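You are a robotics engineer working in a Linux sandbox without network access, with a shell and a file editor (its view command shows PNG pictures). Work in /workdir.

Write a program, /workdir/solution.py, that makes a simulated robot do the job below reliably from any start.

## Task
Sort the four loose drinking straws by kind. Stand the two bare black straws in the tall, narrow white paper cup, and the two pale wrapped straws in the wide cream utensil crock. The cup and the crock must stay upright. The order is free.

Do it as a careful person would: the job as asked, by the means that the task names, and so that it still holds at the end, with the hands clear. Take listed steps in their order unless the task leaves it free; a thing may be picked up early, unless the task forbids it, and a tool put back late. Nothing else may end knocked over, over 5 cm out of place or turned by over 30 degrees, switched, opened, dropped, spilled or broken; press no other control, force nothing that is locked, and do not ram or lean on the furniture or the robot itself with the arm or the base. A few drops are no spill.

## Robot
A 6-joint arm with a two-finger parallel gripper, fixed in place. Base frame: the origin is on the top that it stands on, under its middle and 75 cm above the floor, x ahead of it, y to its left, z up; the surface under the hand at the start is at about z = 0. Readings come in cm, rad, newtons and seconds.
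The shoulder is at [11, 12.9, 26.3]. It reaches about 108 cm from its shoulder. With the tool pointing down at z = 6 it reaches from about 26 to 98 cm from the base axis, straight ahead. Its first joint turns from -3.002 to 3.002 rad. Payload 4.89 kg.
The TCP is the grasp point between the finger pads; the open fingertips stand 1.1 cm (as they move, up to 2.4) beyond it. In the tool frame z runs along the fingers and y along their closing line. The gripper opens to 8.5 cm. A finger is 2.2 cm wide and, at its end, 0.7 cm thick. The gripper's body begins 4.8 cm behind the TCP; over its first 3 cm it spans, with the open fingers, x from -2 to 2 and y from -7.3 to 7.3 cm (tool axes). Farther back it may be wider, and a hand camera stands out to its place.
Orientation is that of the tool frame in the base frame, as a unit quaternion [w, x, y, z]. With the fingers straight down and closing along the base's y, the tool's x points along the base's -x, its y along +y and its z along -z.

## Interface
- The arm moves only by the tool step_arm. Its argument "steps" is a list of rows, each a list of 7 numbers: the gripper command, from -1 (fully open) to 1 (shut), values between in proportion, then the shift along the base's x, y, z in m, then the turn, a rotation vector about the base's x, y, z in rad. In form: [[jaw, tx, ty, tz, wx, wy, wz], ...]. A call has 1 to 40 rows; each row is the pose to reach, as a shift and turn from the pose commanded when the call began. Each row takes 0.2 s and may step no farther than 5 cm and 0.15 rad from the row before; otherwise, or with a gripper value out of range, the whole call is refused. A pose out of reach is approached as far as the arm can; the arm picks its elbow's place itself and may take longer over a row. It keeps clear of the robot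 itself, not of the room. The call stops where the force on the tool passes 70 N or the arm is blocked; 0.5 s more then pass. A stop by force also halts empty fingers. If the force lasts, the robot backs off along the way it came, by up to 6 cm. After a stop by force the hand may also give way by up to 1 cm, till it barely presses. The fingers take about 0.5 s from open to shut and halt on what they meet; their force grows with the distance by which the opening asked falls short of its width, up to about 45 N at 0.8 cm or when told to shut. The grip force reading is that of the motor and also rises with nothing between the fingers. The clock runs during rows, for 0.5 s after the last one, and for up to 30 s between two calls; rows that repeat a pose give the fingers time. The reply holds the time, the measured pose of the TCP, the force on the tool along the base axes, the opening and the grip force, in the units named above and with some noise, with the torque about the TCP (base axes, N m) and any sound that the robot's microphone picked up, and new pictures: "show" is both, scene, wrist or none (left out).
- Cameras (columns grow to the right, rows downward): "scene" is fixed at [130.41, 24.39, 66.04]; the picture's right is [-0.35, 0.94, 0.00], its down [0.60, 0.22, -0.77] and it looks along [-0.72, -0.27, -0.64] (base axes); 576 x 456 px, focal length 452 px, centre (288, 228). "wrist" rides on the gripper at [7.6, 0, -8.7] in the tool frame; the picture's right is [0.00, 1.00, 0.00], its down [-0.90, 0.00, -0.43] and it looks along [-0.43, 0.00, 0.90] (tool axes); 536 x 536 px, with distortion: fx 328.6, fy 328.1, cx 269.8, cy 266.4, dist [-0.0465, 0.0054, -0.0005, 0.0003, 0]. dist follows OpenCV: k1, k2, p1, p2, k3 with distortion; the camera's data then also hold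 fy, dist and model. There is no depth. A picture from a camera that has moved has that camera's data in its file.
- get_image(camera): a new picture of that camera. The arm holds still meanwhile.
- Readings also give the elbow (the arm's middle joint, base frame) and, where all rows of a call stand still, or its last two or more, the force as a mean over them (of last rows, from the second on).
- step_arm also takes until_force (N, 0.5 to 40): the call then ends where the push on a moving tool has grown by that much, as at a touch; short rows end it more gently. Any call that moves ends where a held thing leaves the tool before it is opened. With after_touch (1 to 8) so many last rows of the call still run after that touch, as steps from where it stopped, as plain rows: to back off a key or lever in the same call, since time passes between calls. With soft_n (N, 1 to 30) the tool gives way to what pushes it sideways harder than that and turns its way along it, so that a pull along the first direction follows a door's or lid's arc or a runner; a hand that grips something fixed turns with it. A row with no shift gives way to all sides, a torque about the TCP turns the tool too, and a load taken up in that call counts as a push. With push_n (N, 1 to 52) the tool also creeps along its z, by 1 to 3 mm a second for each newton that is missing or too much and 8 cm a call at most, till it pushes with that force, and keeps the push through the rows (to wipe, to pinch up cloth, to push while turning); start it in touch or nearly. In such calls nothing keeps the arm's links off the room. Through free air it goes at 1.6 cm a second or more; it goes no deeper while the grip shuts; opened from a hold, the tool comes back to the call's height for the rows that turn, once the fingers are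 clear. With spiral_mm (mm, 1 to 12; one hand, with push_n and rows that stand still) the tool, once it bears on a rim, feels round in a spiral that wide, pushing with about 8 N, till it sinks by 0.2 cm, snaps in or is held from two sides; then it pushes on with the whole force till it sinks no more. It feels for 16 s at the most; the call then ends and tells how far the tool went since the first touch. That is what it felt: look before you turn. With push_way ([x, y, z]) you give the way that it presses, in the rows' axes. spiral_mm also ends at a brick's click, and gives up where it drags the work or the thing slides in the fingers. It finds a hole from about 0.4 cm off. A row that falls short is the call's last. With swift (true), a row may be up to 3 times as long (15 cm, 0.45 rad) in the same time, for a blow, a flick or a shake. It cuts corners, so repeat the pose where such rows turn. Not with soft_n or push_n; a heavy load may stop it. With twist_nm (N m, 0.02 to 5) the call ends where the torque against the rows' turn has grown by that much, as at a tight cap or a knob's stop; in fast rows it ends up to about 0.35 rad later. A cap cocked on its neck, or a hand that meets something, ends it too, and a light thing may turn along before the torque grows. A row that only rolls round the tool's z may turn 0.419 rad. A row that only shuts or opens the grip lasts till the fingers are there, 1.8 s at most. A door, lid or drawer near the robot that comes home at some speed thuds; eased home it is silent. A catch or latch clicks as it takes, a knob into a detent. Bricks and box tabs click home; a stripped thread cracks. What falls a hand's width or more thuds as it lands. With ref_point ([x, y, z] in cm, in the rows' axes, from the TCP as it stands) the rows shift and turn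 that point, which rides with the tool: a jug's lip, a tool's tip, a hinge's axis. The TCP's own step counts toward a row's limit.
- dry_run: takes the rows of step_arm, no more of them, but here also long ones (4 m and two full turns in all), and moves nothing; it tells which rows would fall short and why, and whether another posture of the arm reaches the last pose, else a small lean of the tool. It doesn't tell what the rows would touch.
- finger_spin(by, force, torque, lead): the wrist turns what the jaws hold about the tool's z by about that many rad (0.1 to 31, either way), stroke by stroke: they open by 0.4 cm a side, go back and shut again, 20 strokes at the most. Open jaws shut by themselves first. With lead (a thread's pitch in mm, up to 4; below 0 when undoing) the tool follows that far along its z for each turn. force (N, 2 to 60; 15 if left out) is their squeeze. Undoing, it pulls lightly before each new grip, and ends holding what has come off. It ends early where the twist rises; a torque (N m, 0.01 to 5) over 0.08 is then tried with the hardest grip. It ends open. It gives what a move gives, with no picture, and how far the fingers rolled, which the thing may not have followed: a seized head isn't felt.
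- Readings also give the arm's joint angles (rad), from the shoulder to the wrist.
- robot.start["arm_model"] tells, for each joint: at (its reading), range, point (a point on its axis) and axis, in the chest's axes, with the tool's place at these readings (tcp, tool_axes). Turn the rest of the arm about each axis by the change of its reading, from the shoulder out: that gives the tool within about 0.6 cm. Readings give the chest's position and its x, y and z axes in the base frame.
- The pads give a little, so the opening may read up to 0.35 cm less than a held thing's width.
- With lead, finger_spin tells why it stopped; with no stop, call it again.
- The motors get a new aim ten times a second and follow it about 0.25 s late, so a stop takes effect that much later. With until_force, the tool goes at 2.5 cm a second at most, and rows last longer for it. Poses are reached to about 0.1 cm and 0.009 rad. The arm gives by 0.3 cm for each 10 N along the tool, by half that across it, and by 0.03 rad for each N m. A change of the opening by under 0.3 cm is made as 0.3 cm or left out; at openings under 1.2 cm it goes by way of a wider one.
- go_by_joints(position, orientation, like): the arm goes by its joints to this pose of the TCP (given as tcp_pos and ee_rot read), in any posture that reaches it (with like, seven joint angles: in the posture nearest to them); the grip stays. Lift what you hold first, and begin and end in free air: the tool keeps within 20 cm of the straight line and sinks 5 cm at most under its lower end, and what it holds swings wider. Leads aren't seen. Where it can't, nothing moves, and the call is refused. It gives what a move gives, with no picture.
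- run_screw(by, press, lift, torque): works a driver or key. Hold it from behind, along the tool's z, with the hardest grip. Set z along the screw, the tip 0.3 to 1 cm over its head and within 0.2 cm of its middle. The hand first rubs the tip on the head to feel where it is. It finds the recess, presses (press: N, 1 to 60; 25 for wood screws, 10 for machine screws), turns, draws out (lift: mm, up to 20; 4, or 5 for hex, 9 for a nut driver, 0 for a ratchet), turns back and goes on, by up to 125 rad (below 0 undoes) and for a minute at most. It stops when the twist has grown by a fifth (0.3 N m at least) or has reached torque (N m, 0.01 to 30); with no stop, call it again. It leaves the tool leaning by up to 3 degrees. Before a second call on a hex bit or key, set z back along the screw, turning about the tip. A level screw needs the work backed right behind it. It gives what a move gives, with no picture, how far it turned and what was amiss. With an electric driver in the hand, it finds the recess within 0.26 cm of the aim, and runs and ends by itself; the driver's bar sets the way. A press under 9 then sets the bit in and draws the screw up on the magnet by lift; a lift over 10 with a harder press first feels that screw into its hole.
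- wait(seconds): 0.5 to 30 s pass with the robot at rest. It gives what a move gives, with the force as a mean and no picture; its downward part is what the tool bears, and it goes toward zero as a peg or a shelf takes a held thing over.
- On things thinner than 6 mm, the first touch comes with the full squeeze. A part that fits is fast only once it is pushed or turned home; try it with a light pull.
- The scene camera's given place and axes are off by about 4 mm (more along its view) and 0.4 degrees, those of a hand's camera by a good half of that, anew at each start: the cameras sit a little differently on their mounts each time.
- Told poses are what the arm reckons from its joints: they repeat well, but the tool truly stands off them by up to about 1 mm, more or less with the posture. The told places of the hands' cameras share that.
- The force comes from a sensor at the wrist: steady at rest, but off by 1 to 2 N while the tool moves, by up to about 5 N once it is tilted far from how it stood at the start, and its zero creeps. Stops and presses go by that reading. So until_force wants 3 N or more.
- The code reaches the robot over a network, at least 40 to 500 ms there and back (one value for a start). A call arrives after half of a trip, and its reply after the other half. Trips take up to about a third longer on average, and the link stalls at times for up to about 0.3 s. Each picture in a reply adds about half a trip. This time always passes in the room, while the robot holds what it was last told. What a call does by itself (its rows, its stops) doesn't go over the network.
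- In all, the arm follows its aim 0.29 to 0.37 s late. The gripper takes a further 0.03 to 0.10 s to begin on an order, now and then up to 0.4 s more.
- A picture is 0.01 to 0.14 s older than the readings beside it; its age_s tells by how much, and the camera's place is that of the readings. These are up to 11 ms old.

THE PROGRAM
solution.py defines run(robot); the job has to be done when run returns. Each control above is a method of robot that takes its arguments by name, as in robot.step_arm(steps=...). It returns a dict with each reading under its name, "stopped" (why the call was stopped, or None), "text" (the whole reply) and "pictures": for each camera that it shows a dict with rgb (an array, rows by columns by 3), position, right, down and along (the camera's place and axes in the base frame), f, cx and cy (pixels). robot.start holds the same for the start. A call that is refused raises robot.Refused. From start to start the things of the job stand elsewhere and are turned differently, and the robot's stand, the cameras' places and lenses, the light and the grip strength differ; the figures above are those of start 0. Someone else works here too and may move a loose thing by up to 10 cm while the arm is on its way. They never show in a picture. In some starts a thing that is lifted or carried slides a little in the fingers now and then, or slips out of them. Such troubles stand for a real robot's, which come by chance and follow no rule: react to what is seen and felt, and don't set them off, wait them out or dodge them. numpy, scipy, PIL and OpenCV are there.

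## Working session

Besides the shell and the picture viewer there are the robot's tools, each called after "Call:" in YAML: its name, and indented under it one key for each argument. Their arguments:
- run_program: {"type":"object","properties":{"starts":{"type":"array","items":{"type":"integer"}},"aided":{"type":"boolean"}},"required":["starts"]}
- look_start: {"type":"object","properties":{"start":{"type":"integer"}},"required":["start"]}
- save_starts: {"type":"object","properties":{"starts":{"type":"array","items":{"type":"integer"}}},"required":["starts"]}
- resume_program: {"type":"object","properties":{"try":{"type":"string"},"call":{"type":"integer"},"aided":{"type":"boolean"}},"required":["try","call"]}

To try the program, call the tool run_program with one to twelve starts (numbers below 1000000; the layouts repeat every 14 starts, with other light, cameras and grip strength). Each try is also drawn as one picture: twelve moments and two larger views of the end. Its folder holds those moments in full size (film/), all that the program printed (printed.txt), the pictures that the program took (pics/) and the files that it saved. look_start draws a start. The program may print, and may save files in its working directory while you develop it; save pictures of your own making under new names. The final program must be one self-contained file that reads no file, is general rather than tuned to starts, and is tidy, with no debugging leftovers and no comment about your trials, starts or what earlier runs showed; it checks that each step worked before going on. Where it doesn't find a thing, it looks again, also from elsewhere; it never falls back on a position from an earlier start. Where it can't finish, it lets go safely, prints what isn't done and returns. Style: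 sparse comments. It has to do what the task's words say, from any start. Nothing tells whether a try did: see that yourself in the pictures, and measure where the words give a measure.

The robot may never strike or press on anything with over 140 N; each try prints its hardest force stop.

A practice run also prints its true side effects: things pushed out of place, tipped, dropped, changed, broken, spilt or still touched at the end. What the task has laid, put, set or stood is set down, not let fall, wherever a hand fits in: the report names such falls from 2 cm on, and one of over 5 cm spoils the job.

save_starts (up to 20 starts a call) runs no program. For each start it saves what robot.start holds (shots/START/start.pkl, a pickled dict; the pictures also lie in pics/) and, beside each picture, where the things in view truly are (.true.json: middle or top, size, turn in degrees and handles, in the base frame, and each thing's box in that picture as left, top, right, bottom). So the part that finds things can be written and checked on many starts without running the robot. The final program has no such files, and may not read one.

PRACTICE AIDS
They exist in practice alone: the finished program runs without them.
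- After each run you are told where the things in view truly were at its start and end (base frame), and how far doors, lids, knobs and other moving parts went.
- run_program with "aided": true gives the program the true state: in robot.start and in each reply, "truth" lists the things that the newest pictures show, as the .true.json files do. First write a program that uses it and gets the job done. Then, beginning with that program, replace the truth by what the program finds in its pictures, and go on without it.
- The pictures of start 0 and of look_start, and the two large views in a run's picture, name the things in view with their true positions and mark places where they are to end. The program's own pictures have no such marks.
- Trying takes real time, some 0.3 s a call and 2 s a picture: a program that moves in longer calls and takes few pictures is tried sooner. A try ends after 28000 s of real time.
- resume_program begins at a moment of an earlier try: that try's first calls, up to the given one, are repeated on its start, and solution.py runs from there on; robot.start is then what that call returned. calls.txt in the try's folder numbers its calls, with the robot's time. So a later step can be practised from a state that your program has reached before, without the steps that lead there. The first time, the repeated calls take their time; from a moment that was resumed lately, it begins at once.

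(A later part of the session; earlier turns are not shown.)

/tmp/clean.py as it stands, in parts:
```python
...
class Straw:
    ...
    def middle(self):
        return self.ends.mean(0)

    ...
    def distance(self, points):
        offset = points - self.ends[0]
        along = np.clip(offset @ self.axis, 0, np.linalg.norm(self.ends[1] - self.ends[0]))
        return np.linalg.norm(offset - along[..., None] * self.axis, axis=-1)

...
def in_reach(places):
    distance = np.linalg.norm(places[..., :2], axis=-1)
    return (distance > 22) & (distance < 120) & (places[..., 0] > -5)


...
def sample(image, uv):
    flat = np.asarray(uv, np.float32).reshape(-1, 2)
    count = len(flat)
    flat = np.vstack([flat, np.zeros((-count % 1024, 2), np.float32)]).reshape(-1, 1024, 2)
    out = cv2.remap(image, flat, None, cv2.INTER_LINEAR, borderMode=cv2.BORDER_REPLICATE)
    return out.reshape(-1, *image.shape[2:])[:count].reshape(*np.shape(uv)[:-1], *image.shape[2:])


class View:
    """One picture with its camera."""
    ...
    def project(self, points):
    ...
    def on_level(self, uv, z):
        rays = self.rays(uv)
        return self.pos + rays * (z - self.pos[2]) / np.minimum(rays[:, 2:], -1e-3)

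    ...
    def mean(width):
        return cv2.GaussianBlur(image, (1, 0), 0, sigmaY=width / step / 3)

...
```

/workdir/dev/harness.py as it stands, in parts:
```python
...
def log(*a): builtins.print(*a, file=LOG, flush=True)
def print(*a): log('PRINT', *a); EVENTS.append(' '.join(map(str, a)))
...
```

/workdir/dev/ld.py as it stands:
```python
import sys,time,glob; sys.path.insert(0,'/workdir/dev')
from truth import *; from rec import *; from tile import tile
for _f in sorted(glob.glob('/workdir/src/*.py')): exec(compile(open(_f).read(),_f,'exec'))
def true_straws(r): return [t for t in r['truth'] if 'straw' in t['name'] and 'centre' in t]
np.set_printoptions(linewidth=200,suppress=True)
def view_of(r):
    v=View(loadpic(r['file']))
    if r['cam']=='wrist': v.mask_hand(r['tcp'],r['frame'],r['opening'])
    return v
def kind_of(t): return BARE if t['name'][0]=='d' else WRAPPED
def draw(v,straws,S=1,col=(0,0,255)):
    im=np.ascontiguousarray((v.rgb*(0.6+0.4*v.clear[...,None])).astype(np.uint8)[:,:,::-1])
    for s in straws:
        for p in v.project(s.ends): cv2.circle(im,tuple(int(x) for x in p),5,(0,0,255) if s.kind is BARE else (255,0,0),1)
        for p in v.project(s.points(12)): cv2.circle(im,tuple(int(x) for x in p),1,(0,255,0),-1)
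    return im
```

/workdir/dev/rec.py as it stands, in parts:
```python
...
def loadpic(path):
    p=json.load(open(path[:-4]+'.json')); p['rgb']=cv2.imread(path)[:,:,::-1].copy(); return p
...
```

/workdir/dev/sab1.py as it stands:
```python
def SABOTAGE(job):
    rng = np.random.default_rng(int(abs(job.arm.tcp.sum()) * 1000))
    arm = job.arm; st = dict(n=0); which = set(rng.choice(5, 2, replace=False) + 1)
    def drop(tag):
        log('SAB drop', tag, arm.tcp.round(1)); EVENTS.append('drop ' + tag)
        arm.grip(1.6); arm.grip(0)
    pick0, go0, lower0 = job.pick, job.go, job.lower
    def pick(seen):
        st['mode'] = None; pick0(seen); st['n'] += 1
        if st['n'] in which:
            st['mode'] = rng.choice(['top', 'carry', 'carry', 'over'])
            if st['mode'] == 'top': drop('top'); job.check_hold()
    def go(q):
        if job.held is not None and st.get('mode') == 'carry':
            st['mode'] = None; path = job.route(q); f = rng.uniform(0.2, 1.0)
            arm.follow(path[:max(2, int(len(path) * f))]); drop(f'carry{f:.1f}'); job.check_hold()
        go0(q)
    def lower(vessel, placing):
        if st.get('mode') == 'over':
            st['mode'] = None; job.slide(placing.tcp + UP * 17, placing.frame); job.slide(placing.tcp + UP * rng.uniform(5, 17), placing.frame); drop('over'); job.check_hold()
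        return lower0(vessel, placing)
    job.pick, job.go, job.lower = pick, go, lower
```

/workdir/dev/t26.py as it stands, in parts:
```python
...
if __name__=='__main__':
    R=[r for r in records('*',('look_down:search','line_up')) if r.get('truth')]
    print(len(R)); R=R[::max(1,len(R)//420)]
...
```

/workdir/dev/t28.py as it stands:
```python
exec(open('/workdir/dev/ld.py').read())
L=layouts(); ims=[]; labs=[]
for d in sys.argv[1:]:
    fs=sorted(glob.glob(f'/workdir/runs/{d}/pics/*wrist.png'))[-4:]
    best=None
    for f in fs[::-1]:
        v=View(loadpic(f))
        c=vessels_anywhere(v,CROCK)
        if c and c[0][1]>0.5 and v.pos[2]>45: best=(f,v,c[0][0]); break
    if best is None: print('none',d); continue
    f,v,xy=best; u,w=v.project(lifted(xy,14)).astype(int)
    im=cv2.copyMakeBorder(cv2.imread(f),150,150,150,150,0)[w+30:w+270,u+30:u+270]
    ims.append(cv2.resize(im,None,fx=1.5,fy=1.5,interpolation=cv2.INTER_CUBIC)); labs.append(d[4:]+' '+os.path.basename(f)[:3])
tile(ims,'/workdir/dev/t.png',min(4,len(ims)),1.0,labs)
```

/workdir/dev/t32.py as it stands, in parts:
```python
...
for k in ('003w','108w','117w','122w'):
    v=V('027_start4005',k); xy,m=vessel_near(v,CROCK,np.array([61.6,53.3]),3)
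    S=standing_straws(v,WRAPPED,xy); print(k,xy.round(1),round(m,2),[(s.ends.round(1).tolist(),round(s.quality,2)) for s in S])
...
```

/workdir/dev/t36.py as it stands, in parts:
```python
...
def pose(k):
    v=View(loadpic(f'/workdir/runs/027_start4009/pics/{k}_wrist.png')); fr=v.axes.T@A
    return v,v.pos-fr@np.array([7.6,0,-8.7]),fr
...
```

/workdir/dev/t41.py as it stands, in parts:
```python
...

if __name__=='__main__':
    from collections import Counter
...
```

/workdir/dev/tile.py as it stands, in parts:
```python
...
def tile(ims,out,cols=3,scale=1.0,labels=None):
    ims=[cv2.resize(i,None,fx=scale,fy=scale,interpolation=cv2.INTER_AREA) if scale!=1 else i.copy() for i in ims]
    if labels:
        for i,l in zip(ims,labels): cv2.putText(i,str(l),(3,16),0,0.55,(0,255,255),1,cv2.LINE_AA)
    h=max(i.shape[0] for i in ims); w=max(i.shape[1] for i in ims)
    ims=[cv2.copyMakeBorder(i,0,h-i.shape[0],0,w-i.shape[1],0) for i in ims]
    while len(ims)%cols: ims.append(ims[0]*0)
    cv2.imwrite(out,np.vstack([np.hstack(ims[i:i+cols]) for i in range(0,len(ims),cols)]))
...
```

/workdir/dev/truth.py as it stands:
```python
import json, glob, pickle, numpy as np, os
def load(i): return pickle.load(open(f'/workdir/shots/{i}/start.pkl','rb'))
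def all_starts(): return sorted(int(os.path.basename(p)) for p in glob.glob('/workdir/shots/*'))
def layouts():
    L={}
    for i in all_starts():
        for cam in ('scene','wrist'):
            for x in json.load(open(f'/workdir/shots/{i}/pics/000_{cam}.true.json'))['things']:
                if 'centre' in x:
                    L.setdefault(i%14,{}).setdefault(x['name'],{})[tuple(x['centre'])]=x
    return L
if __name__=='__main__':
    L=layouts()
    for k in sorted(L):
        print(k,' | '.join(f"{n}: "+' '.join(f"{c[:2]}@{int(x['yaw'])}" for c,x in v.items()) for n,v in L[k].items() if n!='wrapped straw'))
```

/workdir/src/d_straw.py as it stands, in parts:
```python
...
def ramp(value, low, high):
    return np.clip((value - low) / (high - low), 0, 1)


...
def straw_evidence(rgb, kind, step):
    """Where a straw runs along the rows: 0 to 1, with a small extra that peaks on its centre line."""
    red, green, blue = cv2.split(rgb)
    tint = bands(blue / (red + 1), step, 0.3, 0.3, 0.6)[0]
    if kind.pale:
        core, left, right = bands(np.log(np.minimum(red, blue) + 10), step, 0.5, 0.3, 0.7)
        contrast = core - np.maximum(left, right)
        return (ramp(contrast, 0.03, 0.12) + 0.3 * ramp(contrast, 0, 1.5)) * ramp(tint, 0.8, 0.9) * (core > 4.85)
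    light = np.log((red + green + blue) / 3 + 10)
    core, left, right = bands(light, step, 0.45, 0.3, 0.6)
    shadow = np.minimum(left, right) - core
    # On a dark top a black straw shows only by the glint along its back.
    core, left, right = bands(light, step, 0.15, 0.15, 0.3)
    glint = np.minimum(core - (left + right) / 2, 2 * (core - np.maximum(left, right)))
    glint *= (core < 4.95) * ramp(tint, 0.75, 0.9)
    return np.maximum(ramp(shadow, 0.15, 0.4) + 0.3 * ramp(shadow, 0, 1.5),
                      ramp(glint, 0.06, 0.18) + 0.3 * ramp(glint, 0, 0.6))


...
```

Call:
run_program:
  starts: [4005,4009,4011,4001,3009,3002]
  aided: true

```text
start 4005: the program ran to its end; ended at 283 s after 133 calls; force stops 0; side effects: none; picture: runs/029_start4005/film.png
truly, at the start (base frame, cm): drinking straw middle [75.0, 1.1, 0.9], turned -180.0 degrees; drinking straw middle [75.0, 15.1, 0.9], turned -180.0 degrees; wrapped straw middle [75.0, 8.1, 0.9], turned -180.0 degrees; wrapped straw middle [75.0, 22.1, 0.9], turned -180.0 degrees; utensil crock middle [61.6, 53.3, 8.0], turned 169.0 degrees
truly, at the end (base frame, cm): drinking straw middle [73.8, -12.1, 10.9], turned 32.0 degrees; paper cup top [71.0, -13.5, 0.6], turned -80.0 degrees; drinking straw middle [72.9, -16.0, 10.9], turned -79.0 degrees; wrapped straw middle [66.0, 54.4, 12.5], turned 33.0 degrees; wrapped straw middle [61.9, 57.7, 12.4], turned 90.0 degrees; paper cup middle [71.0, -13.5, 7.3], turned -80.0 degrees
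DONE

start 4009: the program ran to its end; ended at 234 s after 116 calls; force stops 0; side effects: none; picture: runs/029_start4009/film.png
truly, at the start (base frame, cm): drinking straw middle [75.0, -2.0, 0.9], turned 180.0 degrees; drinking straw middle [75.0, 12.0, 0.9], turned 180.0 degrees; wrapped straw middle [75.0, 5.0, 0.9], turned 180.0 degrees; wrapped straw middle [75.0, 19.0, 0.9], turned 180.0 degrees; utensil crock middle [71.6, 36.4, 8.0], turned -9.0 degrees; bamboo tray middle [74.0, 8.5, 0.8], turned 90.0 degrees
truly, at the end (base frame, cm): drinking straw middle [75.2, -38.2, 10.9], turned -68.0 degrees; paper cup top [74.2, -35.4, 0.6], turned 2.0 degrees; drinking straw middle [77.0, -34.8, 10.8], turned 5.0 degrees; wrapped straw middle [75.9, 35.9, 12.4], turned -2.0 degrees; wrapped straw middle [74.7, 39.4, 12.3], turned 36.0 degrees; paper cup middle [74.2, -35.4, 7.3], turned 2.0 degrees
DONE

start 4011: the program ran to its end; ended at 236 s after 118 calls; force stops 0; side effects: none; picture: runs/029_start4011/film.png
truly, at the start (base frame, cm): drinking straw middle [75.0, -3.2, 0.9], turned 180.0 degrees; drinking straw middle [75.0, 10.8, 0.9], turned 180.0 degrees; wrapped straw middle [75.0, 3.8, 0.9], turned 180.0 degrees; wrapped straw middle [75.0, 17.8, 0.9], turned 180.0 degrees; utensil crock middle [65.3, 42.6, 8.0], turned 77.0 degrees
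truly, at the end (base frame, cm): drinking straw middle [84.2, -22.8, 10.8], turned -56.0 degrees; paper cup top [82.5, -20.5, 0.6], turned -28.0 degrees; drinking straw middle [84.9, -18.8, 10.9], turned 47.0 degrees; wrapped straw middle [66.0, 46.8, 12.4], turned 74.0 degrees; wrapped straw middle [69.4, 42.6, 12.2], turned 1.0 degrees; paper cup middle [82.5, -20.5, 7.3], turned -28.0 degrees
tip [ 0.8  0.5 -0.9] | DONE

start 4001: the program ran to its end; ended at 201 s after 110 calls; force stops 0; side effects: none; picture: runs/029_start4001/film.png
truly, at the start (base frame, cm): drinking straw middle [56.0, -5.0, 0.9], turned 90.0 degrees; drinking straw middle [70.0, -5.0, 0.9], turned 90.0 degrees; wrapped straw middle [63.0, -5.0, 0.9], turned 90.0 degrees; wrapped straw middle [77.0, -5.0, 0.9], turned 90.0 degrees; bamboo tray middle [66.5, -4.0, 0.8], turned 0.0 degrees; paper cup middle [37.0, -11.1, 7.3], turned -67.0 degrees
truly, at the end (base frame, cm): drinking straw middle [36.5, -13.9, 10.9], turned 80.0 degrees; paper cup top [37.0, -11.1, 0.6], turned -67.0 degrees; drinking straw middle [38.7, -8.6, 10.9], turned -119.0 degrees; wrapped straw middle [107.7, 3.8, 12.4], turned 120.0 degrees; wrapped straw middle [106.9, 11.7, 12.3], turned -103.0 degrees; paper cup middle [37.0, -11.1, 7.3], turned -67.0 degrees
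DONE

start 3009: the program ran to its end; ended at 225 s after 123 calls; force stops 0; side effects: none; picture: runs/029_start3009/film.png
truly, at the start (base frame, cm): drinking straw middle [53.5, -44.5, 0.9], turned -180.0 degrees; drinking straw middle [53.5, -30.5, 0.9], turned -180.0 degrees; wrapped straw middle [53.5, -37.5, 0.9], turned -180.0 degrees; wrapped straw middle [53.5, -23.5, 0.9], turned -180.0 degrees; paper cup middle [38.3, -74.1, 7.3], turned 120.0 degrees
truly, at the end (base frame, cm): drinking straw middle [37.5, -77.0, 10.9], turned 75.0 degrees; paper cup top [38.3, -74.1, 0.6], turned 120.0 degrees; drinking straw middle [41.0, -75.4, 10.9], turned 152.0 degrees; wrapped straw middle [48.6, 21.5, 12.4], turned -151.0 degrees; wrapped straw middle [46.6, 23.3, 12.4], turned -117.0 degrees; paper cup middle [38.3, -74.1, 7.3], turned 120.0 degrees
DONE

start 3002: the program ran to its end; ended at 223 s after 112 calls; force stops 0; side effects: none; picture: runs/029_start3002/film.png
truly, at the start (base frame, cm): drinking straw middle [50.1, -20.7, 0.9], turned 135.0 degrees; paper cup top [23.6, -51.2, 0.6], turned -116.0 degrees; drinking straw middle [60.0, -10.8, 0.9], turned 135.0 degrees; wrapped straw middle [55.0, -15.7, 0.9], turned 135.0 degrees; wrapped straw middle [64.9, -5.8, 0.9], turned 135.0 degrees; paper cup middle [23.6, -51.2, 7.3], turned -116.0 degrees
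truly, at the end (base frame, cm): drinking straw middle [26.1, -53.0, 10.9], turned 149.0 degrees; paper cup top [23.6, -51.2, 0.6], turned -116.0 degrees; drinking straw middle [22.5, -54.0, 10.9], turned 68.0 degrees; wrapped straw middle [90.4, 15.5, 12.5], turned 149.0 degrees; wrapped straw middle [89.4, 21.0, 12.5], turned -127.0 degrees; paper cup middle [23.6, -51.2, 7.3], turned -116.0 degrees
DONE
```

```bash
cd /workdir && grep -B7 -A12 "PRINT tip" runs/029_start4011/log.txt | cut -c1-130 | grep -E "tip|held|look|feel"; grep -h held_tip runs/029_*/log.txt | awk '{printf "%s ", $2}'; cat src/*.py dev/harness.py dev/sab3.py > solution.py
```

```text
     feel True left [0.   0.01 1.33] [0.4, 0.0, 0.3]
t135 look#26 wrist pick tcp [66.5 10.8  3.1] open 0.59
t148 look#27 wrist approach tcp [ 77.8 -22.8  37.4] open 0.59
     held off [0.08 0.17 0.05]
     held_tip 1.31
PRINT tip [ 0.8  0.5 -0.9]
t151 look#28 wrist approach tcp [ 75.9 -15.6  37.2] open 0.59
     held off [-0.2   0.01  0.44]
     held_tip 0.12
     feel False left [ 0.02 -0.04  0.05] [1.1, -0.9, -0.8]
t156 look#29 wrist lower tcp [ 83.1 -17.8  29.2] open 0.59
     held off [-0.21 -0.06  0.43]
     feel False left [-0.01  0.01  0.02] [0.2, -1.3, -0.7]
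t168 look#30 wrist look_down:find_vessel tcp [ 83.4 -20.8  41.1] open 8.51
0.17 0.21 0.46 0.4 0.16 0.28 0.05 0.44 0.43 0.21 0.33 1.08 0.9 0.35 0.61 0.16 0.4 0.79 0.22 0.39 0.92 0.58 1.31 0.12 0.52 
```

Call:
run_program:
  starts: [21,33,35,40]
  aided: true

```text
start 21: the program ran to its end; ended at 394 s after 197 calls; force stops 0; side effects: none; picture: runs/030_start21/film.png
truly, at the start (base frame, cm): drinking straw middle [75.0, -3.2, 0.9], turned 180.0 degrees; drinking straw middle [75.0, 10.8, 0.9], turned 180.0 degrees; wrapped straw middle [75.0, 3.8, 0.9], turned 180.0 degrees; wrapped straw middle [75.0, 17.8, 0.9], turned 180.0 degrees; utensil crock middle [65.3, 42.6, 8.0], turned 77.0 degrees
truly, at the end (base frame, cm): drinking straw middle [85.4, -21.3, 10.9], turned -12.0 degrees; paper cup top [82.5, -20.5, 0.6], turned -28.0 degrees; drinking straw middle [85.3, -19.2, 10.9], turned 31.0 degrees; wrapped straw middle [69.7, 42.6, 12.4], turned -1.0 degrees; wrapped straw middle [68.0, 46.1, 12.4], turned 49.0 degrees; paper cup middle [82.5, -20.5, 7.3], turned -28.0 degrees
[straw] | the black straw isn't where it was | [vessel] | [pivot] | tip unseen | tip unseen | tip unseen | tip unseen | tip [ 2.3 -0.7 -1.8] | the black straw can't be lined up with the paper cup | [bump] | tip unseen | tip unseen | tip unseen | tip unseen | tip unseen | the wrapped straw can't be lined up with the utensil crock | [None] | [None] | [None] | DONE

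start 33: the program ran to its end; ended at 276 s after 135 calls; force stops 0; side effects: none; picture: runs/030_start33/film.png
truly, at the start (base frame, cm): drinking straw middle [75.0, -2.0, 0.9], turned 180.0 degrees; paper cup top [74.2, -35.4, 0.6], turned 2.0 degrees; drinking straw middle [75.0, 12.0, 0.9], turned 180.0 degrees; wrapped straw middle [75.0, 5.0, 0.9], turned 180.0 degrees; wrapped straw middle [75.0, 19.0, 0.9], turned 180.0 degrees; utensil crock middle [71.6, 36.4, 8.0], turned -9.0 degrees; bamboo tray middle [74.0, 8.5, 0.8], turned 90.0 degrees
truly, at the end (base frame, cm): drinking straw middle [75.1, -32.3, 11.0], turned 73.0 degrees; paper cup top [74.2, -35.4, 0.6], turned 2.0 degrees; drinking straw middle [75.8, -33.6, 10.5], turned 71.0 degrees; wrapped straw middle [76.0, 35.7, 12.4], turned -7.0 degrees; wrapped straw middle [74.6, 39.4, 12.3], turned 46.0 degrees; paper cup middle [74.2, -35.4, 7.3], turned 2.0 degrees
[pivot] | tip [ 1.9  0.7 -1.6] | [vessel] | [straw] | [bump] | tip [ 1.2  0.5 -1.3] | DONE

start 35: the program ran to its end; ended at 282 s after 140 calls; force stops 0; side effects: none; picture: runs/030_start35/film.png
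truly, at the start (base frame, cm): drinking straw middle [75.0, -3.2, 0.9], turned -180.0 degrees; paper cup top [82.5, -20.5, 0.6], turned -28.0 degrees; drinking straw middle [75.0, 10.8, 0.9], turned -180.0 degrees; wrapped straw middle [75.0, 3.8, 0.9], turned -180.0 degrees; wrapped straw middle [75.0, 17.8, 0.9], turned -180.0 degrees; bamboo tray middle [74.0, 7.3, 0.8], turned 90.0 degrees; utensil crock middle [65.3, 42.6, 8.0], turned 77.0 degrees; paper cup middle [82.5, -20.5, 7.3], turned -28.0 degrees
truly, at the end (base frame, cm): drinking straw middle [85.4, -19.3, 10.9], turned 26.0 degrees; paper cup top [82.5, -20.5, 0.6], turned -28.0 degrees; drinking straw middle [85.0, -22.3, 10.9], turned -37.0 degrees; wrapped straw middle [66.1, 46.8, 12.3], turned 84.0 degrees; wrapped straw middle [69.4, 43.9, 12.4], turned 13.0 degrees; paper cup middle [82.5, -20.5, 7.3], turned -28.0 degrees
[bump] | tip [ 1.8 -0.8 -1.9] | [vessel] | [straw] | the wrapped straw isn't where it was | [pivot] | tip [-2.2 -0.4  2.6] | [None] | DONE

start 40: the program ran to its end; ended at 291 s after 157 calls; force stops 0; side effects: none; picture: runs/030_start40/film.png
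truly, at the start (base frame, cm): drinking straw middle [45.0, -45.6, 0.9], turned -180.0 degrees; drinking straw middle [45.0, -31.6, 0.9], turned -180.0 degrees; wrapped straw middle [45.0, -38.6, 0.9], turned -180.0 degrees; wrapped straw middle [45.0, -24.6, 0.9], turned -180.0 degrees
truly, at the end (base frame, cm): drinking straw middle [40.7, -81.4, 10.9], turned 110.0 degrees; paper cup top [39.5, -78.6, 0.6], turned -47.0 degrees; drinking straw middle [42.1, -76.9, 10.9], turned -145.0 degrees; wrapped straw middle [58.1, 9.1, 12.4], turned 53.0 degrees; wrapped straw middle [59.3, 4.7, 12.4], turned 165.0 degrees; paper cup middle [39.5, -78.6, 7.3], turned -47.0 degrees
[vessel] | [straw] | [pivot] | tip [-2.6  0.1  2.9] | [bump] | tip unseen | tip unseen | tip unseen | tip unseen | tip unseen | the wrapped straw can't be lined up with the utensil crock | [None] | DONE
```

```bash
cd /workdir && cat src/*.py dev/harness.py dev/sab1.py > solution.py
```

```text
(no output)
```

Call:
run_program:
  starts: [8,13,16]
  aided: true

```text
start 8: the program ran to its end; ended at 281 s after 145 calls; force stops 0; side effects: none; picture: runs/031_start8/film.png
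truly, at the start (base frame, cm): drinking straw middle [69.4, 15.5, 0.9], turned -180.0 degrees; drinking straw middle [69.4, 29.5, 0.9], turned -180.0 degrees; wrapped straw middle [69.4, 22.5, 0.9], turned -180.0 degrees; wrapped straw middle [69.4, 36.5, 0.9], turned -180.0 degrees; paper cup middle [61.6, -9.3, 7.3], turned -155.0 degrees; bamboo tray middle [68.4, 26.0, 0.8], turned 90.0 degrees
truly, at the end (base frame, cm): drinking straw middle [63.6, -11.5, 10.8], turned -67.0 degrees; paper cup top [61.6, -9.3, 0.6], turned -155.0 degrees; drinking straw middle [61.5, -6.3, 10.9], turned 90.0 degrees; wrapped straw middle [63.7, 63.4, 12.4], turned 4.0 degrees; wrapped straw middle [56.3, 65.8, 12.3], turned 139.0 degrees; paper cup middle [61.6, -9.3, 7.3], turned -155.0 degrees
drop over | the black straw slipped out of the fingers | drop carry0.7 | the black straw slipped out of the fingers | DONE

start 13: the program ran to its end; ended at 256 s after 139 calls; force stops 0; side effects: none; picture: runs/031_start13/film.png
truly, at the start (base frame, cm): drinking straw middle [53.5, -44.5, 0.9], turned -180.0 degrees; paper cup top [38.3, -74.1, 0.6], turned 120.0 degrees; drinking straw middle [53.5, -30.5, 0.9], turned -180.0 degrees; wrapped straw middle [53.5, -37.5, 0.9], turned -180.0 degrees; crock top [44.8, 19.4, 1.0], turned 28.0 degrees; wrapped straw middle [53.5, -23.5, 0.9], turned -180.0 degrees; paper cup middle [38.3, -74.1, 7.3], turned 120.0 degrees; bamboo tray middle [52.5, -34.0, 0.8], turned 90.0 degrees
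truly, at the end (base frame, cm): drinking straw middle [41.1, -75.2, 10.9], turned 157.0 degrees; paper cup top [38.3, -74.1, 0.6], turned 120.0 degrees; drinking straw middle [37.6, -76.9, 10.9], turned 80.0 degrees; wrapped straw middle [48.7, 21.5, 12.4], turned -151.0 degrees; crock top [44.8, 19.4, 1.0], turned 28.0 degrees; wrapped straw middle [46.3, 23.3, 12.4], turned -116.0 degrees; paper cup middle [38.3, -74.1, 7.3], turned 120.0 degrees
drop top | the wrapped straw slipped out of the fingers | drop over | the wrapped straw slipped out of the fingers | DONE

start 16: the program ran to its end; ended at 208 s after 112 calls; force stops 0; side effects: none; picture: runs/031_start16/film.png
truly, at the start (base frame, cm): drinking straw middle [60.9, -14.5, 0.9], turned 180.0 degrees; drinking straw middle [60.9, -0.5, 0.9], turned 180.0 degrees; wrapped straw middle [60.9, -7.5, 0.9], turned 180.0 degrees; wrapped straw middle [60.9, 6.5, 0.9], turned 180.0 degrees; utensil crock middle [40.9, 45.9, 8.0], turned 83.0 degrees; bamboo tray middle [59.9, -4.0, 0.8], turned 90.0 degrees
truly, at the end (base frame, cm): drinking straw middle [44.8, -26.5, 10.9], turned -124.0 degrees; paper cup top [43.3, -29.1, 0.6], turned 70.0 degrees; drinking straw middle [43.7, -32.1, 10.9], turned 98.0 degrees; paper cup middle [43.3, -29.1, 7.3], turned 70.0 degrees
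drop over | the black straw slipped out of the fingers | DONE
```

```bash
cd /workdir && cat src/*.py > solution.py && python3 -m py_compile solution.py && awk 'length>120' solution.py | wc -l; grep -nE "open\(|pickle|truth|SABOTAGE|imwrite" solution.py; md5sum solution.py; cp solution.py dev/v032.py
```

```text
0
bd67a3a30b584376eff7e4470788ce6b  solution.py
```

Call:
run_program:
  starts: [5000,5001,5002,5003,5004,5005,5006,5007,5008,5009,5010,5011]

```text
start 5000: the program ran to its end; ended at 235 s after 111 calls; force stops 0; side effects: none; picture: runs/032_start5000/film.png
truly, at the start (base frame, cm): drinking straw middle [60.9, -14.5, 0.9], turned -180.0 degrees; paper cup top [43.3, -29.1, 0.6], turned 70.0 degrees; drinking straw middle [60.9, -0.5, 0.9], turned -180.0 degrees; wrapped straw middle [60.9, -7.5, 0.9], turned -180.0 degrees; wrapped straw middle [60.9, 6.5, 0.9], turned -180.0 degrees; bamboo tray middle [59.9, -4.0, 0.8], turned 90.0 degrees; paper cup middle [43.3, -29.1, 7.3], turned 70.0 degrees
truly, at the end (base frame, cm): drinking straw middle [44.9, -26.5, 10.9], turned -123.0 degrees; paper cup top [43.3, -29.1, 0.6], turned 70.0 degrees; drinking straw middle [43.7, -32.1, 10.9], turned 98.0 degrees; wrapped straw middle [42.2, 50.1, 12.4], turned -102.0 degrees; wrapped straw middle [45.3, 46.5, 12.4], turned -173.0 degrees; paper cup middle [43.3, -29.1, 7.3], turned 70.0 degrees
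Done: two black straws stand in the cup and two wrapped straws in the crock.

start 5001: the program ran to its end; ended at 236 s after 111 calls; force stops 0; side effects: none; picture: runs/032_start5001/film.png
truly, at the start (base frame, cm): drinking straw middle [45.2, -25.5, 0.9], turned 135.0 degrees; drinking straw middle [55.1, -15.6, 0.9], turned 135.0 degrees; wrapped straw middle [50.1, -20.6, 0.9], turned 135.0 degrees; wrapped straw middle [60.0, -10.7, 0.9], turned 135.0 degrees; bamboo tray middle [51.9, -17.4, 0.8], turned 45.0 degrees
truly, at the end (base frame, cm): drinking straw middle [16.5, -58.5, 10.9], turned 61.0 degrees; paper cup top [17.9, -55.8, 0.6], turned 75.0 degrees; drinking straw middle [20.2, -57.6, 10.9], turned 144.0 degrees; wrapped straw middle [95.2, 5.3, 12.4], turned -172.0 degrees; wrapped straw middle [94.2, 2.0, 12.4], turned 139.0 degrees; paper cup middle [17.9, -55.8, 7.3], turned 75.0 degrees
Done: two black straws stand in the cup and two wrapped straws in the crock.

start 5002: the program ran to its end; ended at 213 s after 109 calls; force stops 0; side effects: none; picture: runs/032_start5002/film.png
truly, at the start (base frame, cm): drinking straw middle [50.0, -34.8, 0.9], turned 180.0 degrees; paper cup top [39.1, -73.2, 0.6], turned -67.0 degrees; drinking straw middle [50.0, -20.8, 0.9], turned 180.0 degrees; wrapped straw middle [50.0, -27.8, 0.9], turned 180.0 degrees; wrapped straw middle [50.0, -13.8, 0.9], turned 180.0 degrees; paper cup middle [39.1, -73.2, 7.3], turned -67.0 degrees
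truly, at the end (base frame, cm): drinking straw middle [38.4, -76.1, 10.9], turned 70.0 degrees; paper cup top [39.1, -73.2, 0.6], turned -67.0 degrees; drinking straw middle [41.8, -74.6, 10.9], turned 155.0 degrees; wrapped straw middle [54.8, 4.4, 12.4], turned 143.0 degrees; wrapped straw middle [54.0, 10.2, 12.4], turned -126.0 degrees; paper cup middle [39.1, -73.2, 7.3], turned -67.0 degrees
Done: two black straws stand in the cup and two wrapped straws in the crock.

start 5003: the program ran to its end; ended at 282 s after 116 calls; force stops 0; side effects: none; picture: runs/032_start5003/film.png
truly, at the start (base frame, cm): drinking straw middle [75.0, -2.0, 0.9], turned -180.0 degrees; paper cup top [74.2, -35.4, 0.6], turned 2.0 degrees; drinking straw middle [75.0, 12.0, 0.9], turned -180.0 degrees; wrapped straw middle [75.0, 5.0, 0.9], turned -180.0 degrees; wrapped straw middle [75.0, 19.0, 0.9], turned -180.0 degrees; bamboo tray middle [74.0, 8.5, 0.8], turned 90.0 degrees
truly, at the end (base frame, cm): drinking straw middle [77.0, -34.8, 10.8], turned 14.0 degrees; paper cup top [74.2, -35.4, 0.6], turned 2.0 degrees; drinking straw middle [75.0, -38.3, 10.9], turned -56.0 degrees; wrapped straw middle [74.7, 39.4, 12.4], turned 43.0 degrees; wrapped straw middle [75.9, 35.8, 12.4], turned -12.0 degrees; paper cup middle [74.2, -35.4, 7.3], turned 2.0 degrees
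Done: two black straws stand in the cup and two wrapped straws in the crock.

start 5004: the program ran to its end; ended at 215 s after 111 calls; force stops 0; side effects: none; picture: runs/032_start5004/film.png
truly, at the start (base frame, cm): drinking straw middle [50.1, -20.6, 0.9], turned 135.0 degrees; drinking straw middle [60.0, -10.7, 0.9], turned 135.0 degrees; wrapped straw middle [55.0, -15.7, 0.9], turned 135.0 degrees; wrapped straw middle [64.9, -5.8, 0.9], turned 135.0 degrees; bamboo tray middle [56.8, -12.5, 0.8], turned 45.0 degrees; paper cup middle [23.6, -51.2, 7.3], turned -116.0 degrees
truly, at the end (base frame, cm): drinking straw middle [26.1, -52.8, 10.9], turned 147.0 degrees; paper cup top [23.6, -51.2, 0.6], turned -116.0 degrees; drinking straw middle [22.2, -53.8, 10.8], turned 63.0 degrees; wrapped straw middle [90.8, 18.3, 12.3], turned -172.0 degrees; wrapped straw middle [90.1, 15.4, 12.4], turned 149.0 degrees; paper cup middle [23.6, -51.2, 7.3], turned -116.0 degrees
Done: two black straws stand in the cup and two wrapped straws in the crock.

start 5005: the program ran to its end; ended at 307 s after 140 calls; force stops 0; side effects: none; picture: runs/032_start5005/film.png
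truly, at the start (base frame, cm): drinking straw middle [75.0, -3.2, 0.9], turned 180.0 degrees; drinking straw middle [75.0, 10.8, 0.9], turned 180.0 degrees; wrapped straw middle [75.0, 3.8, 0.9], turned 180.0 degrees; wrapped straw middle [75.0, 17.8, 0.9], turned 180.0 degrees; bamboo tray middle [74.0, 7.3, 0.8], turned 90.0 degrees; paper cup middle [82.5, -20.5, 7.3], turned -28.0 degrees
truly, at the end (base frame, cm): drinking straw middle [85.2, -19.2, 10.9], turned 26.0 degrees; paper cup top [82.5, -20.5, 0.6], turned -28.0 degrees; drinking straw middle [84.2, -23.0, 10.9], turned -60.0 degrees; wrapped straw middle [68.7, 44.8, 12.2], turned 32.0 degrees; wrapped straw middle [66.2, 46.9, 12.4], turned 84.0 degrees; paper cup middle [82.5, -20.5, 7.3], turned -28.0 degrees
Done: two black straws stand in the cup and two wrapped straws in the crock.

start 5006: the program ran to its end; ended at 233 s after 117 calls; force stops 0; side effects: none; picture: runs/032_start5006/film.png
truly, at the start (base frame, cm): drinking straw middle [69.4, 15.5, 0.9], turned 180.0 degrees; drinking straw middle [69.4, 29.5, 0.9], turned 180.0 degrees; wrapped straw middle [69.4, 22.5, 0.9], turned -180.0 degrees; wrapped straw middle [69.4, 36.5, 0.9], turned -180.0 degrees; utensil crock middle [59.4, 62.8, 8.0], turned -18.0 degrees; bamboo tray middle [68.4, 26.0, 0.8], turned 90.0 degrees
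truly, at the end (base frame, cm): drinking straw middle [64.1, -7.3, 11.0], turned 26.0 degrees; paper cup top [61.6, -9.3, 0.6], turned -155.0 degrees; drinking straw middle [63.7, -11.7, 11.0], turned -48.0 degrees; wrapped straw middle [63.8, 63.4, 12.4], turned 6.0 degrees; wrapped straw middle [62.0, 66.3, 12.4], turned 55.0 degrees; paper cup middle [61.6, -9.3, 7.3], turned -155.0 degrees
Done: two black straws stand in the cup and two wrapped straws in the crock.

start 5007: the program ran to its end; ended at 210 s after 111 calls; force stops 0; side effects: none; picture: runs/032_start5007/film.png
truly, at the start (base frame, cm): drinking straw middle [50.0, -19.7, 0.9], turned 180.0 degrees; drinking straw middle [50.0, -5.7, 0.9], turned 180.0 degrees; wrapped straw middle [50.0, -12.7, 0.9], turned 180.0 degrees; crock top [43.7, 44.2, 1.0], turned 148.0 degrees; wrapped straw middle [50.0, 1.3, 0.9], turned 180.0 degrees; utensil crock middle [43.7, 44.2, 8.0], turned 148.0 degrees
truly, at the end (base frame, cm): drinking straw middle [45.0, -39.6, 10.9], turned 99.0 degrees; paper cup top [44.6, -36.6, 0.6], turned -147.0 degrees; drinking straw middle [47.7, -36.6, 10.9], turned -171.0 degrees; wrapped straw middle [47.9, 45.2, 12.4], turned -164.0 degrees; wrapped straw middle [45.1, 48.4, 12.4], turned -107.0 degrees; paper cup middle [44.6, -36.6, 7.3], turned -147.0 degrees
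Done: two black straws stand in the cup and two wrapped straws in the crock.

start 5008: the program ran to its end; ended at 217 s after 111 calls; force stops 0; side effects: none; picture: runs/032_start5008/film.png
truly, at the start (base frame, cm): drinking straw middle [50.0, -47.5, 0.9], turned 180.0 degrees; drinking straw middle [50.0, -33.5, 0.9], turned 180.0 degrees; wrapped straw middle [50.0, -40.5, 0.9], turned 180.0 degrees; wrapped straw middle [50.0, -26.5, 0.9], turned 180.0 degrees; utensil crock middle [46.1, -5.4, 8.0], turned 139.0 degrees; bamboo tray middle [49.0, -37.0, 0.8], turned 90.0 degrees
truly, at the end (base frame, cm): drinking straw middle [29.8, -85.6, 10.9], turned 67.0 degrees; paper cup top [31.1, -82.8, 0.6], turned -53.0 degrees; drinking straw middle [33.6, -84.4, 10.9], turned 149.0 degrees; wrapped straw middle [50.4, -4.6, 12.4], turned -169.0 degrees; paper cup middle [31.1, -82.8, 7.3], turned -53.0 degrees
Done: two black straws stand in the cup and two wrapped straws in the crock.

start 5009: the program ran to its end; ended at 215 s after 110 calls; force stops 0; side effects: none; picture: runs/032_start5009/film.png
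truly, at the start (base frame, cm): drinking straw middle [56.0, -5.0, 0.9], turned 90.0 degrees; paper cup top [37.0, -11.1, 0.6], turned -67.0 degrees; drinking straw middle [70.0, -5.0, 0.9], turned 90.0 degrees; wrapped straw middle [63.0, -5.0, 0.9], turned 90.0 degrees; wrapped straw middle [77.0, -5.0, 0.9], turned 90.0 degrees; paper cup middle [37.0, -11.1, 7.3], turned -67.0 degrees; bamboo tray middle [66.5, -4.0, 0.8], turned 0.0 degrees
truly, at the end (base frame, cm): drinking straw middle [36.4, -14.0, 10.9], turned 78.0 degrees; paper cup top [37.0, -11.1, 0.6], turned -67.0 degrees; drinking straw middle [38.4, -8.4, 10.9], turned -122.0 degrees; wrapped straw middle [106.1, 3.4, 12.3], turned 87.0 degrees; wrapped straw middle [107.1, 11.7, 12.4], turned -106.0 degrees; paper cup middle [37.0, -11.1, 7.3], turned -67.0 degrees
Done: two black straws stand in the cup and two wrapped straws in the crock.

start 5010: the program ran to its end; ended at 214 s after 111 calls; force stops 0; side effects: none; picture: runs/032_start5010/film.png
truly, at the start (base frame, cm): drinking straw middle [45.0, -45.6, 0.9], turned -180.0 degrees; drinking straw middle [45.0, -31.6, 0.9], turned -180.0 degrees; wrapped straw middle [45.0, -38.6, 0.9], turned -180.0 degrees; wrapped straw middle [45.0, -24.6, 0.9], turned -180.0 degrees; bamboo tray middle [44.0, -35.1, 0.8], turned 90.0 degrees; utensil crock middle [55.1, 5.9, 8.0], turned -46.0 degrees
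truly, at the end (base frame, cm): drinking straw middle [38.5, -81.5, 10.9], turned 73.0 degrees; paper cup top [39.5, -78.6, 0.6], turned -47.0 degrees; drinking straw middle [42.1, -80.0, 10.9], turned 155.0 degrees; paper cup middle [39.5, -78.6, 7.3], turned -47.0 degrees
Done: two black straws stand in the cup and two wrapped straws in the crock.

start 5011: the program ran to its end; ended at 216 s after 111 calls; force stops 0; side effects: none; picture: runs/032_start5011/film.png
truly, at the start (base frame, cm): drinking straw middle [53.5, -44.5, 0.9], turned -180.0 degrees; drinking straw middle [53.5, -30.5, 0.9], turned -180.0 degrees; wrapped straw middle [53.5, -37.5, 0.9], turned -180.0 degrees; crock top [44.8, 19.4, 1.0], turned 28.0 degrees; wrapped straw middle [53.5, -23.5, 0.9], turned -180.0 degrees; utensil crock middle [44.8, 19.4, 8.0], turned 28.0 degrees
truly, at the end (base frame, cm): drinking straw middle [41.1, -75.3, 10.9], turned 157.0 degrees; paper cup top [38.3, -74.1, 0.6], turned 120.0 degrees; drinking straw middle [37.4, -77.0, 10.9], turned 68.0 degrees; wrapped straw middle [45.3, 23.8, 12.4], turned -95.0 degrees; wrapped straw middle [48.8, 21.5, 12.5], turned -158.0 degrees; paper cup middle [38.3, -74.1, 7.3], turned 120.0 degrees
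Done: two black straws stand in the cup and two wrapped straws in the crock.
```

```bash
cd /workdir && python3 dev/t28.py 032_start5008 032_start5010 031_start16 032_start5005; ls runs/032_start5005/pics/*.png | xargs -n1 basename | sed 's/.png//; s/_wrist/w/; s/_scene/s/' | tr '\n' ' '; python3 - <<'E'
import glob,json
print()
for f in sorted(glob.glob('/workdir/runs/032_start5005/pics/*wrist.json')):
    p=json.load(open(f)); print(f[-14:-11],[round(x) for x in p['position']],end=' ')
E
```

```text
000s 000w 001s 004w 005s 008w 009s 011w 012s 016s 017w 024w 030w 034w 041w 043w 044s 048s 049w 056w 063w 067w 073w 076w 078w 081w 082s 084w 085s 089s 090w 097w 103w 105w 109w 115w 117w 120w 122w 123s 125w 128w 130w 132w 133s 136s 137w 143w 149w 153w 158w 161w 163w 165w 167w 
000 [51, -4, 33] 004 [64, 41, 50] 008 [76, -21, 50] 011 [74, 2, 50] 017 [65, 10, 22] 024 [66, 11, 15] 030 [72, -8, 41] 034 [77, -14, 33] 041 [72, -18, 50] 043 [75, 4, 50] 049 [65, -3, 22] 056 [66, -3, 15] 063 [66, -12, 40] 067 [73, -15, 32] 073 [72, -18, 50] 076 [75, -3, 50] 078 [61, 39, 50] 081 [77, -19, 50] 084 [74, 2, 50] 090 [65, 4, 22] 097 [65, 4, 15] 103 [50, 44, 43] 105 [54, 34, 44] 109 [59, 38, 36] 115 [61, 40, 50] 117 [75, 4, 50] 120 [61, 39, 50] 122 [77, -19, 50] 125 [68, -8, 50] 128 [67, 15, 50] 130 [68, 0, 50] 132 [78, 16, 50] 137 [65, 18, 22] 143 [66, 18, 15] 149 [48, 37, 43] 153 [55, 41, 35] 158 [61, 39, 50] 161 [72, 16, 50] 163 [75, 4, 50] 165 [61, 39, 50] 167 [77, -19, 50] 
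```

View /workdir/dev/t.png

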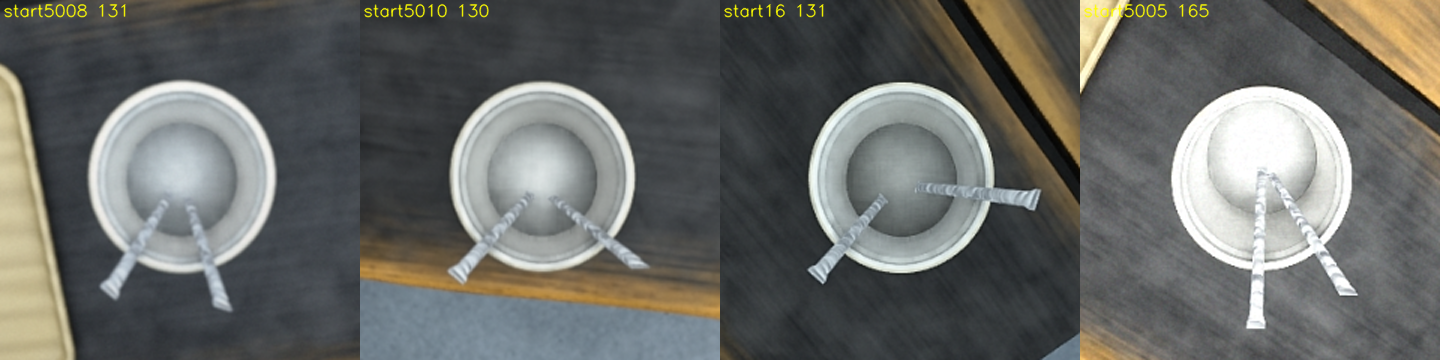

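```bash
cd /workdir && python3 - <<'E'
exec(open('/workdir/dev/ld.py').read())
ims=[];labs=[]
for k in '000s 123s 117w 125w 128w 130w 132w 137w'.split():
    v=View(loadpic(f'/workdir/runs/032_start5005/pics/{k[:3]}_'+('wrist' if k[3]=='w' else 'scene')+'.png'))
    u,w=v.project(np.array([75,14,.9])).astype(int); im=cv2.copyMakeBorder(v.rgb[:,:,::-1].astype(np.uint8),130,130,130,130,0)
    ims.append(im[w:w+260,u+35:u+225]); labs.append(k)
    print(k,[sample(v.rgb,v.project(np.array([75,y,z])+np.outer(np.linspace(-9,9,40),[1,0,0]))).mean(0).round().astype(int).tolist() for y,z in ((16.6,.6),(17.8,1.2),(19,.6))])
tile(ims,'/workdir/dev/t.png',8,1.0,labs)
E
```

```text
000s [[248, 254, 242], [248, 254, 236], [249, 255, 243]]
123s [[248, 254, 242], [248, 255, 235], [249, 254, 242]]
117w [[254, 254, 249], [254, 254, 254], [254, 254, 252]]
125w [[254, 254, 234], [255, 254, 250], [254, 254, 240]]
128w [[254, 254, 235], [254, 254, 254], [254, 254, 241]]
130w [[254, 254, 237], [254, 255, 252], [254, 254, 241]]
132w [[252, 246, 211], [253, 252, 246], [254, 250, 214]]
137w [[251, 249, 213], [254, 254, 254], [254, 253, 219]]
```

View /workdir/dev/t.png

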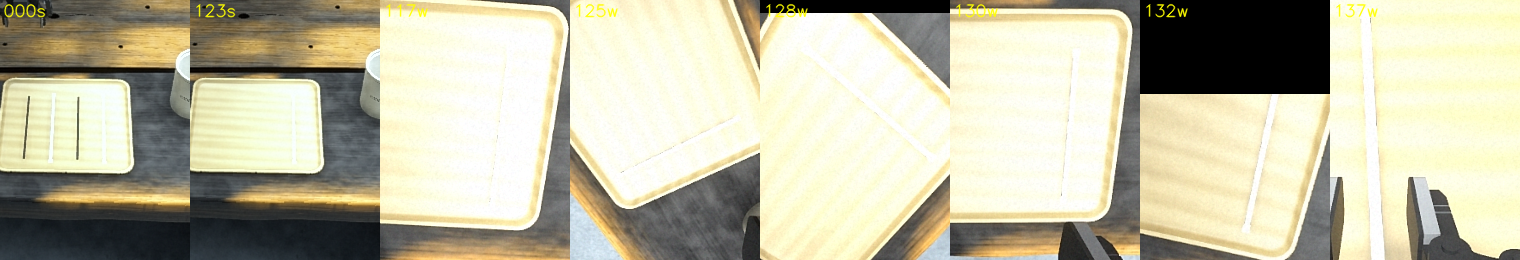

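```bash
cd /workdir && python3 - <<'E'
p='src/d_straw.py'; s=open(p).read()
a='''        return (ramp(contrast, 0.03, 0.12) + 0.3 * ramp(contrast, 0, 1.5)) * ramp(tint, 0.8, 0.9) * (core > 4.85)
'''
b='''        # Little contrast is left where the picture burns out.
        full = 0.12 - 0.075 * ramp(core, np.log(250), np.log(260))
        return (ramp(contrast, full / 4, full) + 0.3 * ramp(contrast, 0, 1.5)) * ramp(tint, 0.8, 0.9) * (core > 4.85)
'''
assert s.count(a)==1; open(p,'w').write(s.replace(a,b))
E
cat > dev/t42.py <<'E'
exec(open('/workdir/dev/ld.py').read())
import importlib.util
from multiprocessing import Pool
cv2.setNumThreads(1)
sp=importlib.util.spec_from_file_location('v032','/workdir/dev/v032.py'); M=importlib.util.module_from_spec(sp); sys.modules['v032']=M; sp.loader.exec_module(M)
L=layouts()
def one(f):
    n=int(f.split('/')[3].split('start')[-1]); p=loadpic(f); v=View(p)
    if f.endswith('wrist.png'):
        if p['position'][2]>23 and p['position'][2]<48 or (v.rgb.min(2)>245).mean()<0.01: return None
        a=(v.on_level([[268,230]],0.9)[0],32)
    else:
        if (v.rgb.min(2)>240).mean()<0.004: return None
        a=((55,0),68,0.15)
    T=np.array(list(L[n%14]['wrapped straw'])); out=[]
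    for fn in (M.lying_straws,lying_straws):
        S=[s for s in fn(v,*a) if s.straw.kind.pale and in_reach(s.straw.middle)]
        ok=[s.straw.distance(T).min()<3 for s in S]; out.append((int(sum(ok)),[s.straw.middle[:2].round().tolist() for s,o in zip(S,ok) if not o]))
    return f[14:-4],out
if __name__=='__main__':
    F=[f for d in ('032_start5005','025_start3009','027_start4005','023_start45678','025_start3010','024_start2008','025_start3005','025_start3002','011_start36','011_start38') for f in sorted(glob.glob(f'/workdir/runs/{d}/pics/*.png'))]
    F=[f for f in F if f.endswith('wrist.png') or '/000_' in f]
    with Pool(2) as p: R=[r for r in p.map(one,F,4) if r]
    print(len(R),'true',[sum(o[j][0] for _,o in R) for j in (0,1)],'false',[sum(len(o[j][1]) for _,o in R) for j in (0,1)])
    print([(f.replace('/pics','')[9:],o) for f,o in R if o[0][0]>o[1][0] or len(o[0][1])!=len(o[1][1])])
    print([(f.replace('/pics','')[9:-5]) for f,o in R if o[0][0]<o[1][0]])
E
timeout 570 python3 dev/t42.py
```

```text
163 true [92, 114] false [1, 1]
[]
['5005/043_', '5005/076_', '5005/128_', '5005/130_', '3009/018_', '3009/044_', '3009/065_', '3009/076_', '4005/000_', '4005/052_', '45678/012_', '45678/042_', '3010/007_', '3010/039_', '3010/043_', '3005/022_', '36/000_', '36/101_', '36/125_', '36/134_', '36/192_']
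```

```bash
cd /workdir && cp dev/t26.pkl dev/t26_old.pkl; sed -i "s/R=\[r for r in records('\*',('look_down:search','line_up')) if r.get('truth')\]/R=[r for r in records('*',('look_down:search','line_up')) if r.get('truth') and r['name']<'026']/" dev/t26.py; timeout 570 python3 dev/t26.py && python3 - <<'E'
import pickle,numpy as np
A,B=(pickle.load(open(f'/workdir/dev/{f}.pkl','rb')) for f in ('t26_old','t26'))
for O in (A,B): print({(p,k):sum(o['pale']==p and o['ok']==k for o in O) for p in (False,True) for k in (True,False)})
fa={(o['name'],o['pale']) for o in A if not o['ok']}
for o in B:
    if not o['ok'] and (o['name'],o['pale']) not in fa: print('new false',o['name'],o['pale'],o['mid'].round(),round(o['q'],2),o['core'].round(),o['fl'].round().tolist())
E
```

```text
mismatch /workdir/runs/022_start4 21 20
695
695 1086 248.57560396194458
{(False, True): 418, (False, False): 20, (True, True): 626, (True, False): 18}
{(False, True): 418, (False, False): 20, (True, True): 630, (True, False): 18}
```

```bash
cd /workdir && md5sum solution.py dev/v032.py && cat src/*.py > /tmp/new.py && diff /tmp/new.py dev/v032.py; python3 -m py_compile /tmp/new.py && awk 'length>120' /tmp/new.py | wc -l; wc -l /tmp/new.py
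```

```text
bd67a3a30b584376eff7e4470788ce6b  solution.py
bd67a3a30b584376eff7e4470788ce6b  dev/v032.py
320,322c320
<         # Little contrast is left where the picture burns out.
<         full = 0.12 - 0.075 * ramp(core, np.log(250), np.log(260))
<         return (ramp(contrast, full / 4, full) + 0.3 * ramp(contrast, 0, 1.5)) * ramp(tint, 0.8, 0.9) * (core > 4.85)
---
>         return (ramp(contrast, 0.03, 0.12) + 0.3 * ramp(contrast, 0, 1.5)) * ramp(tint, 0.8, 0.9) * (core > 4.85)
0
1293 /tmp/new.py
```

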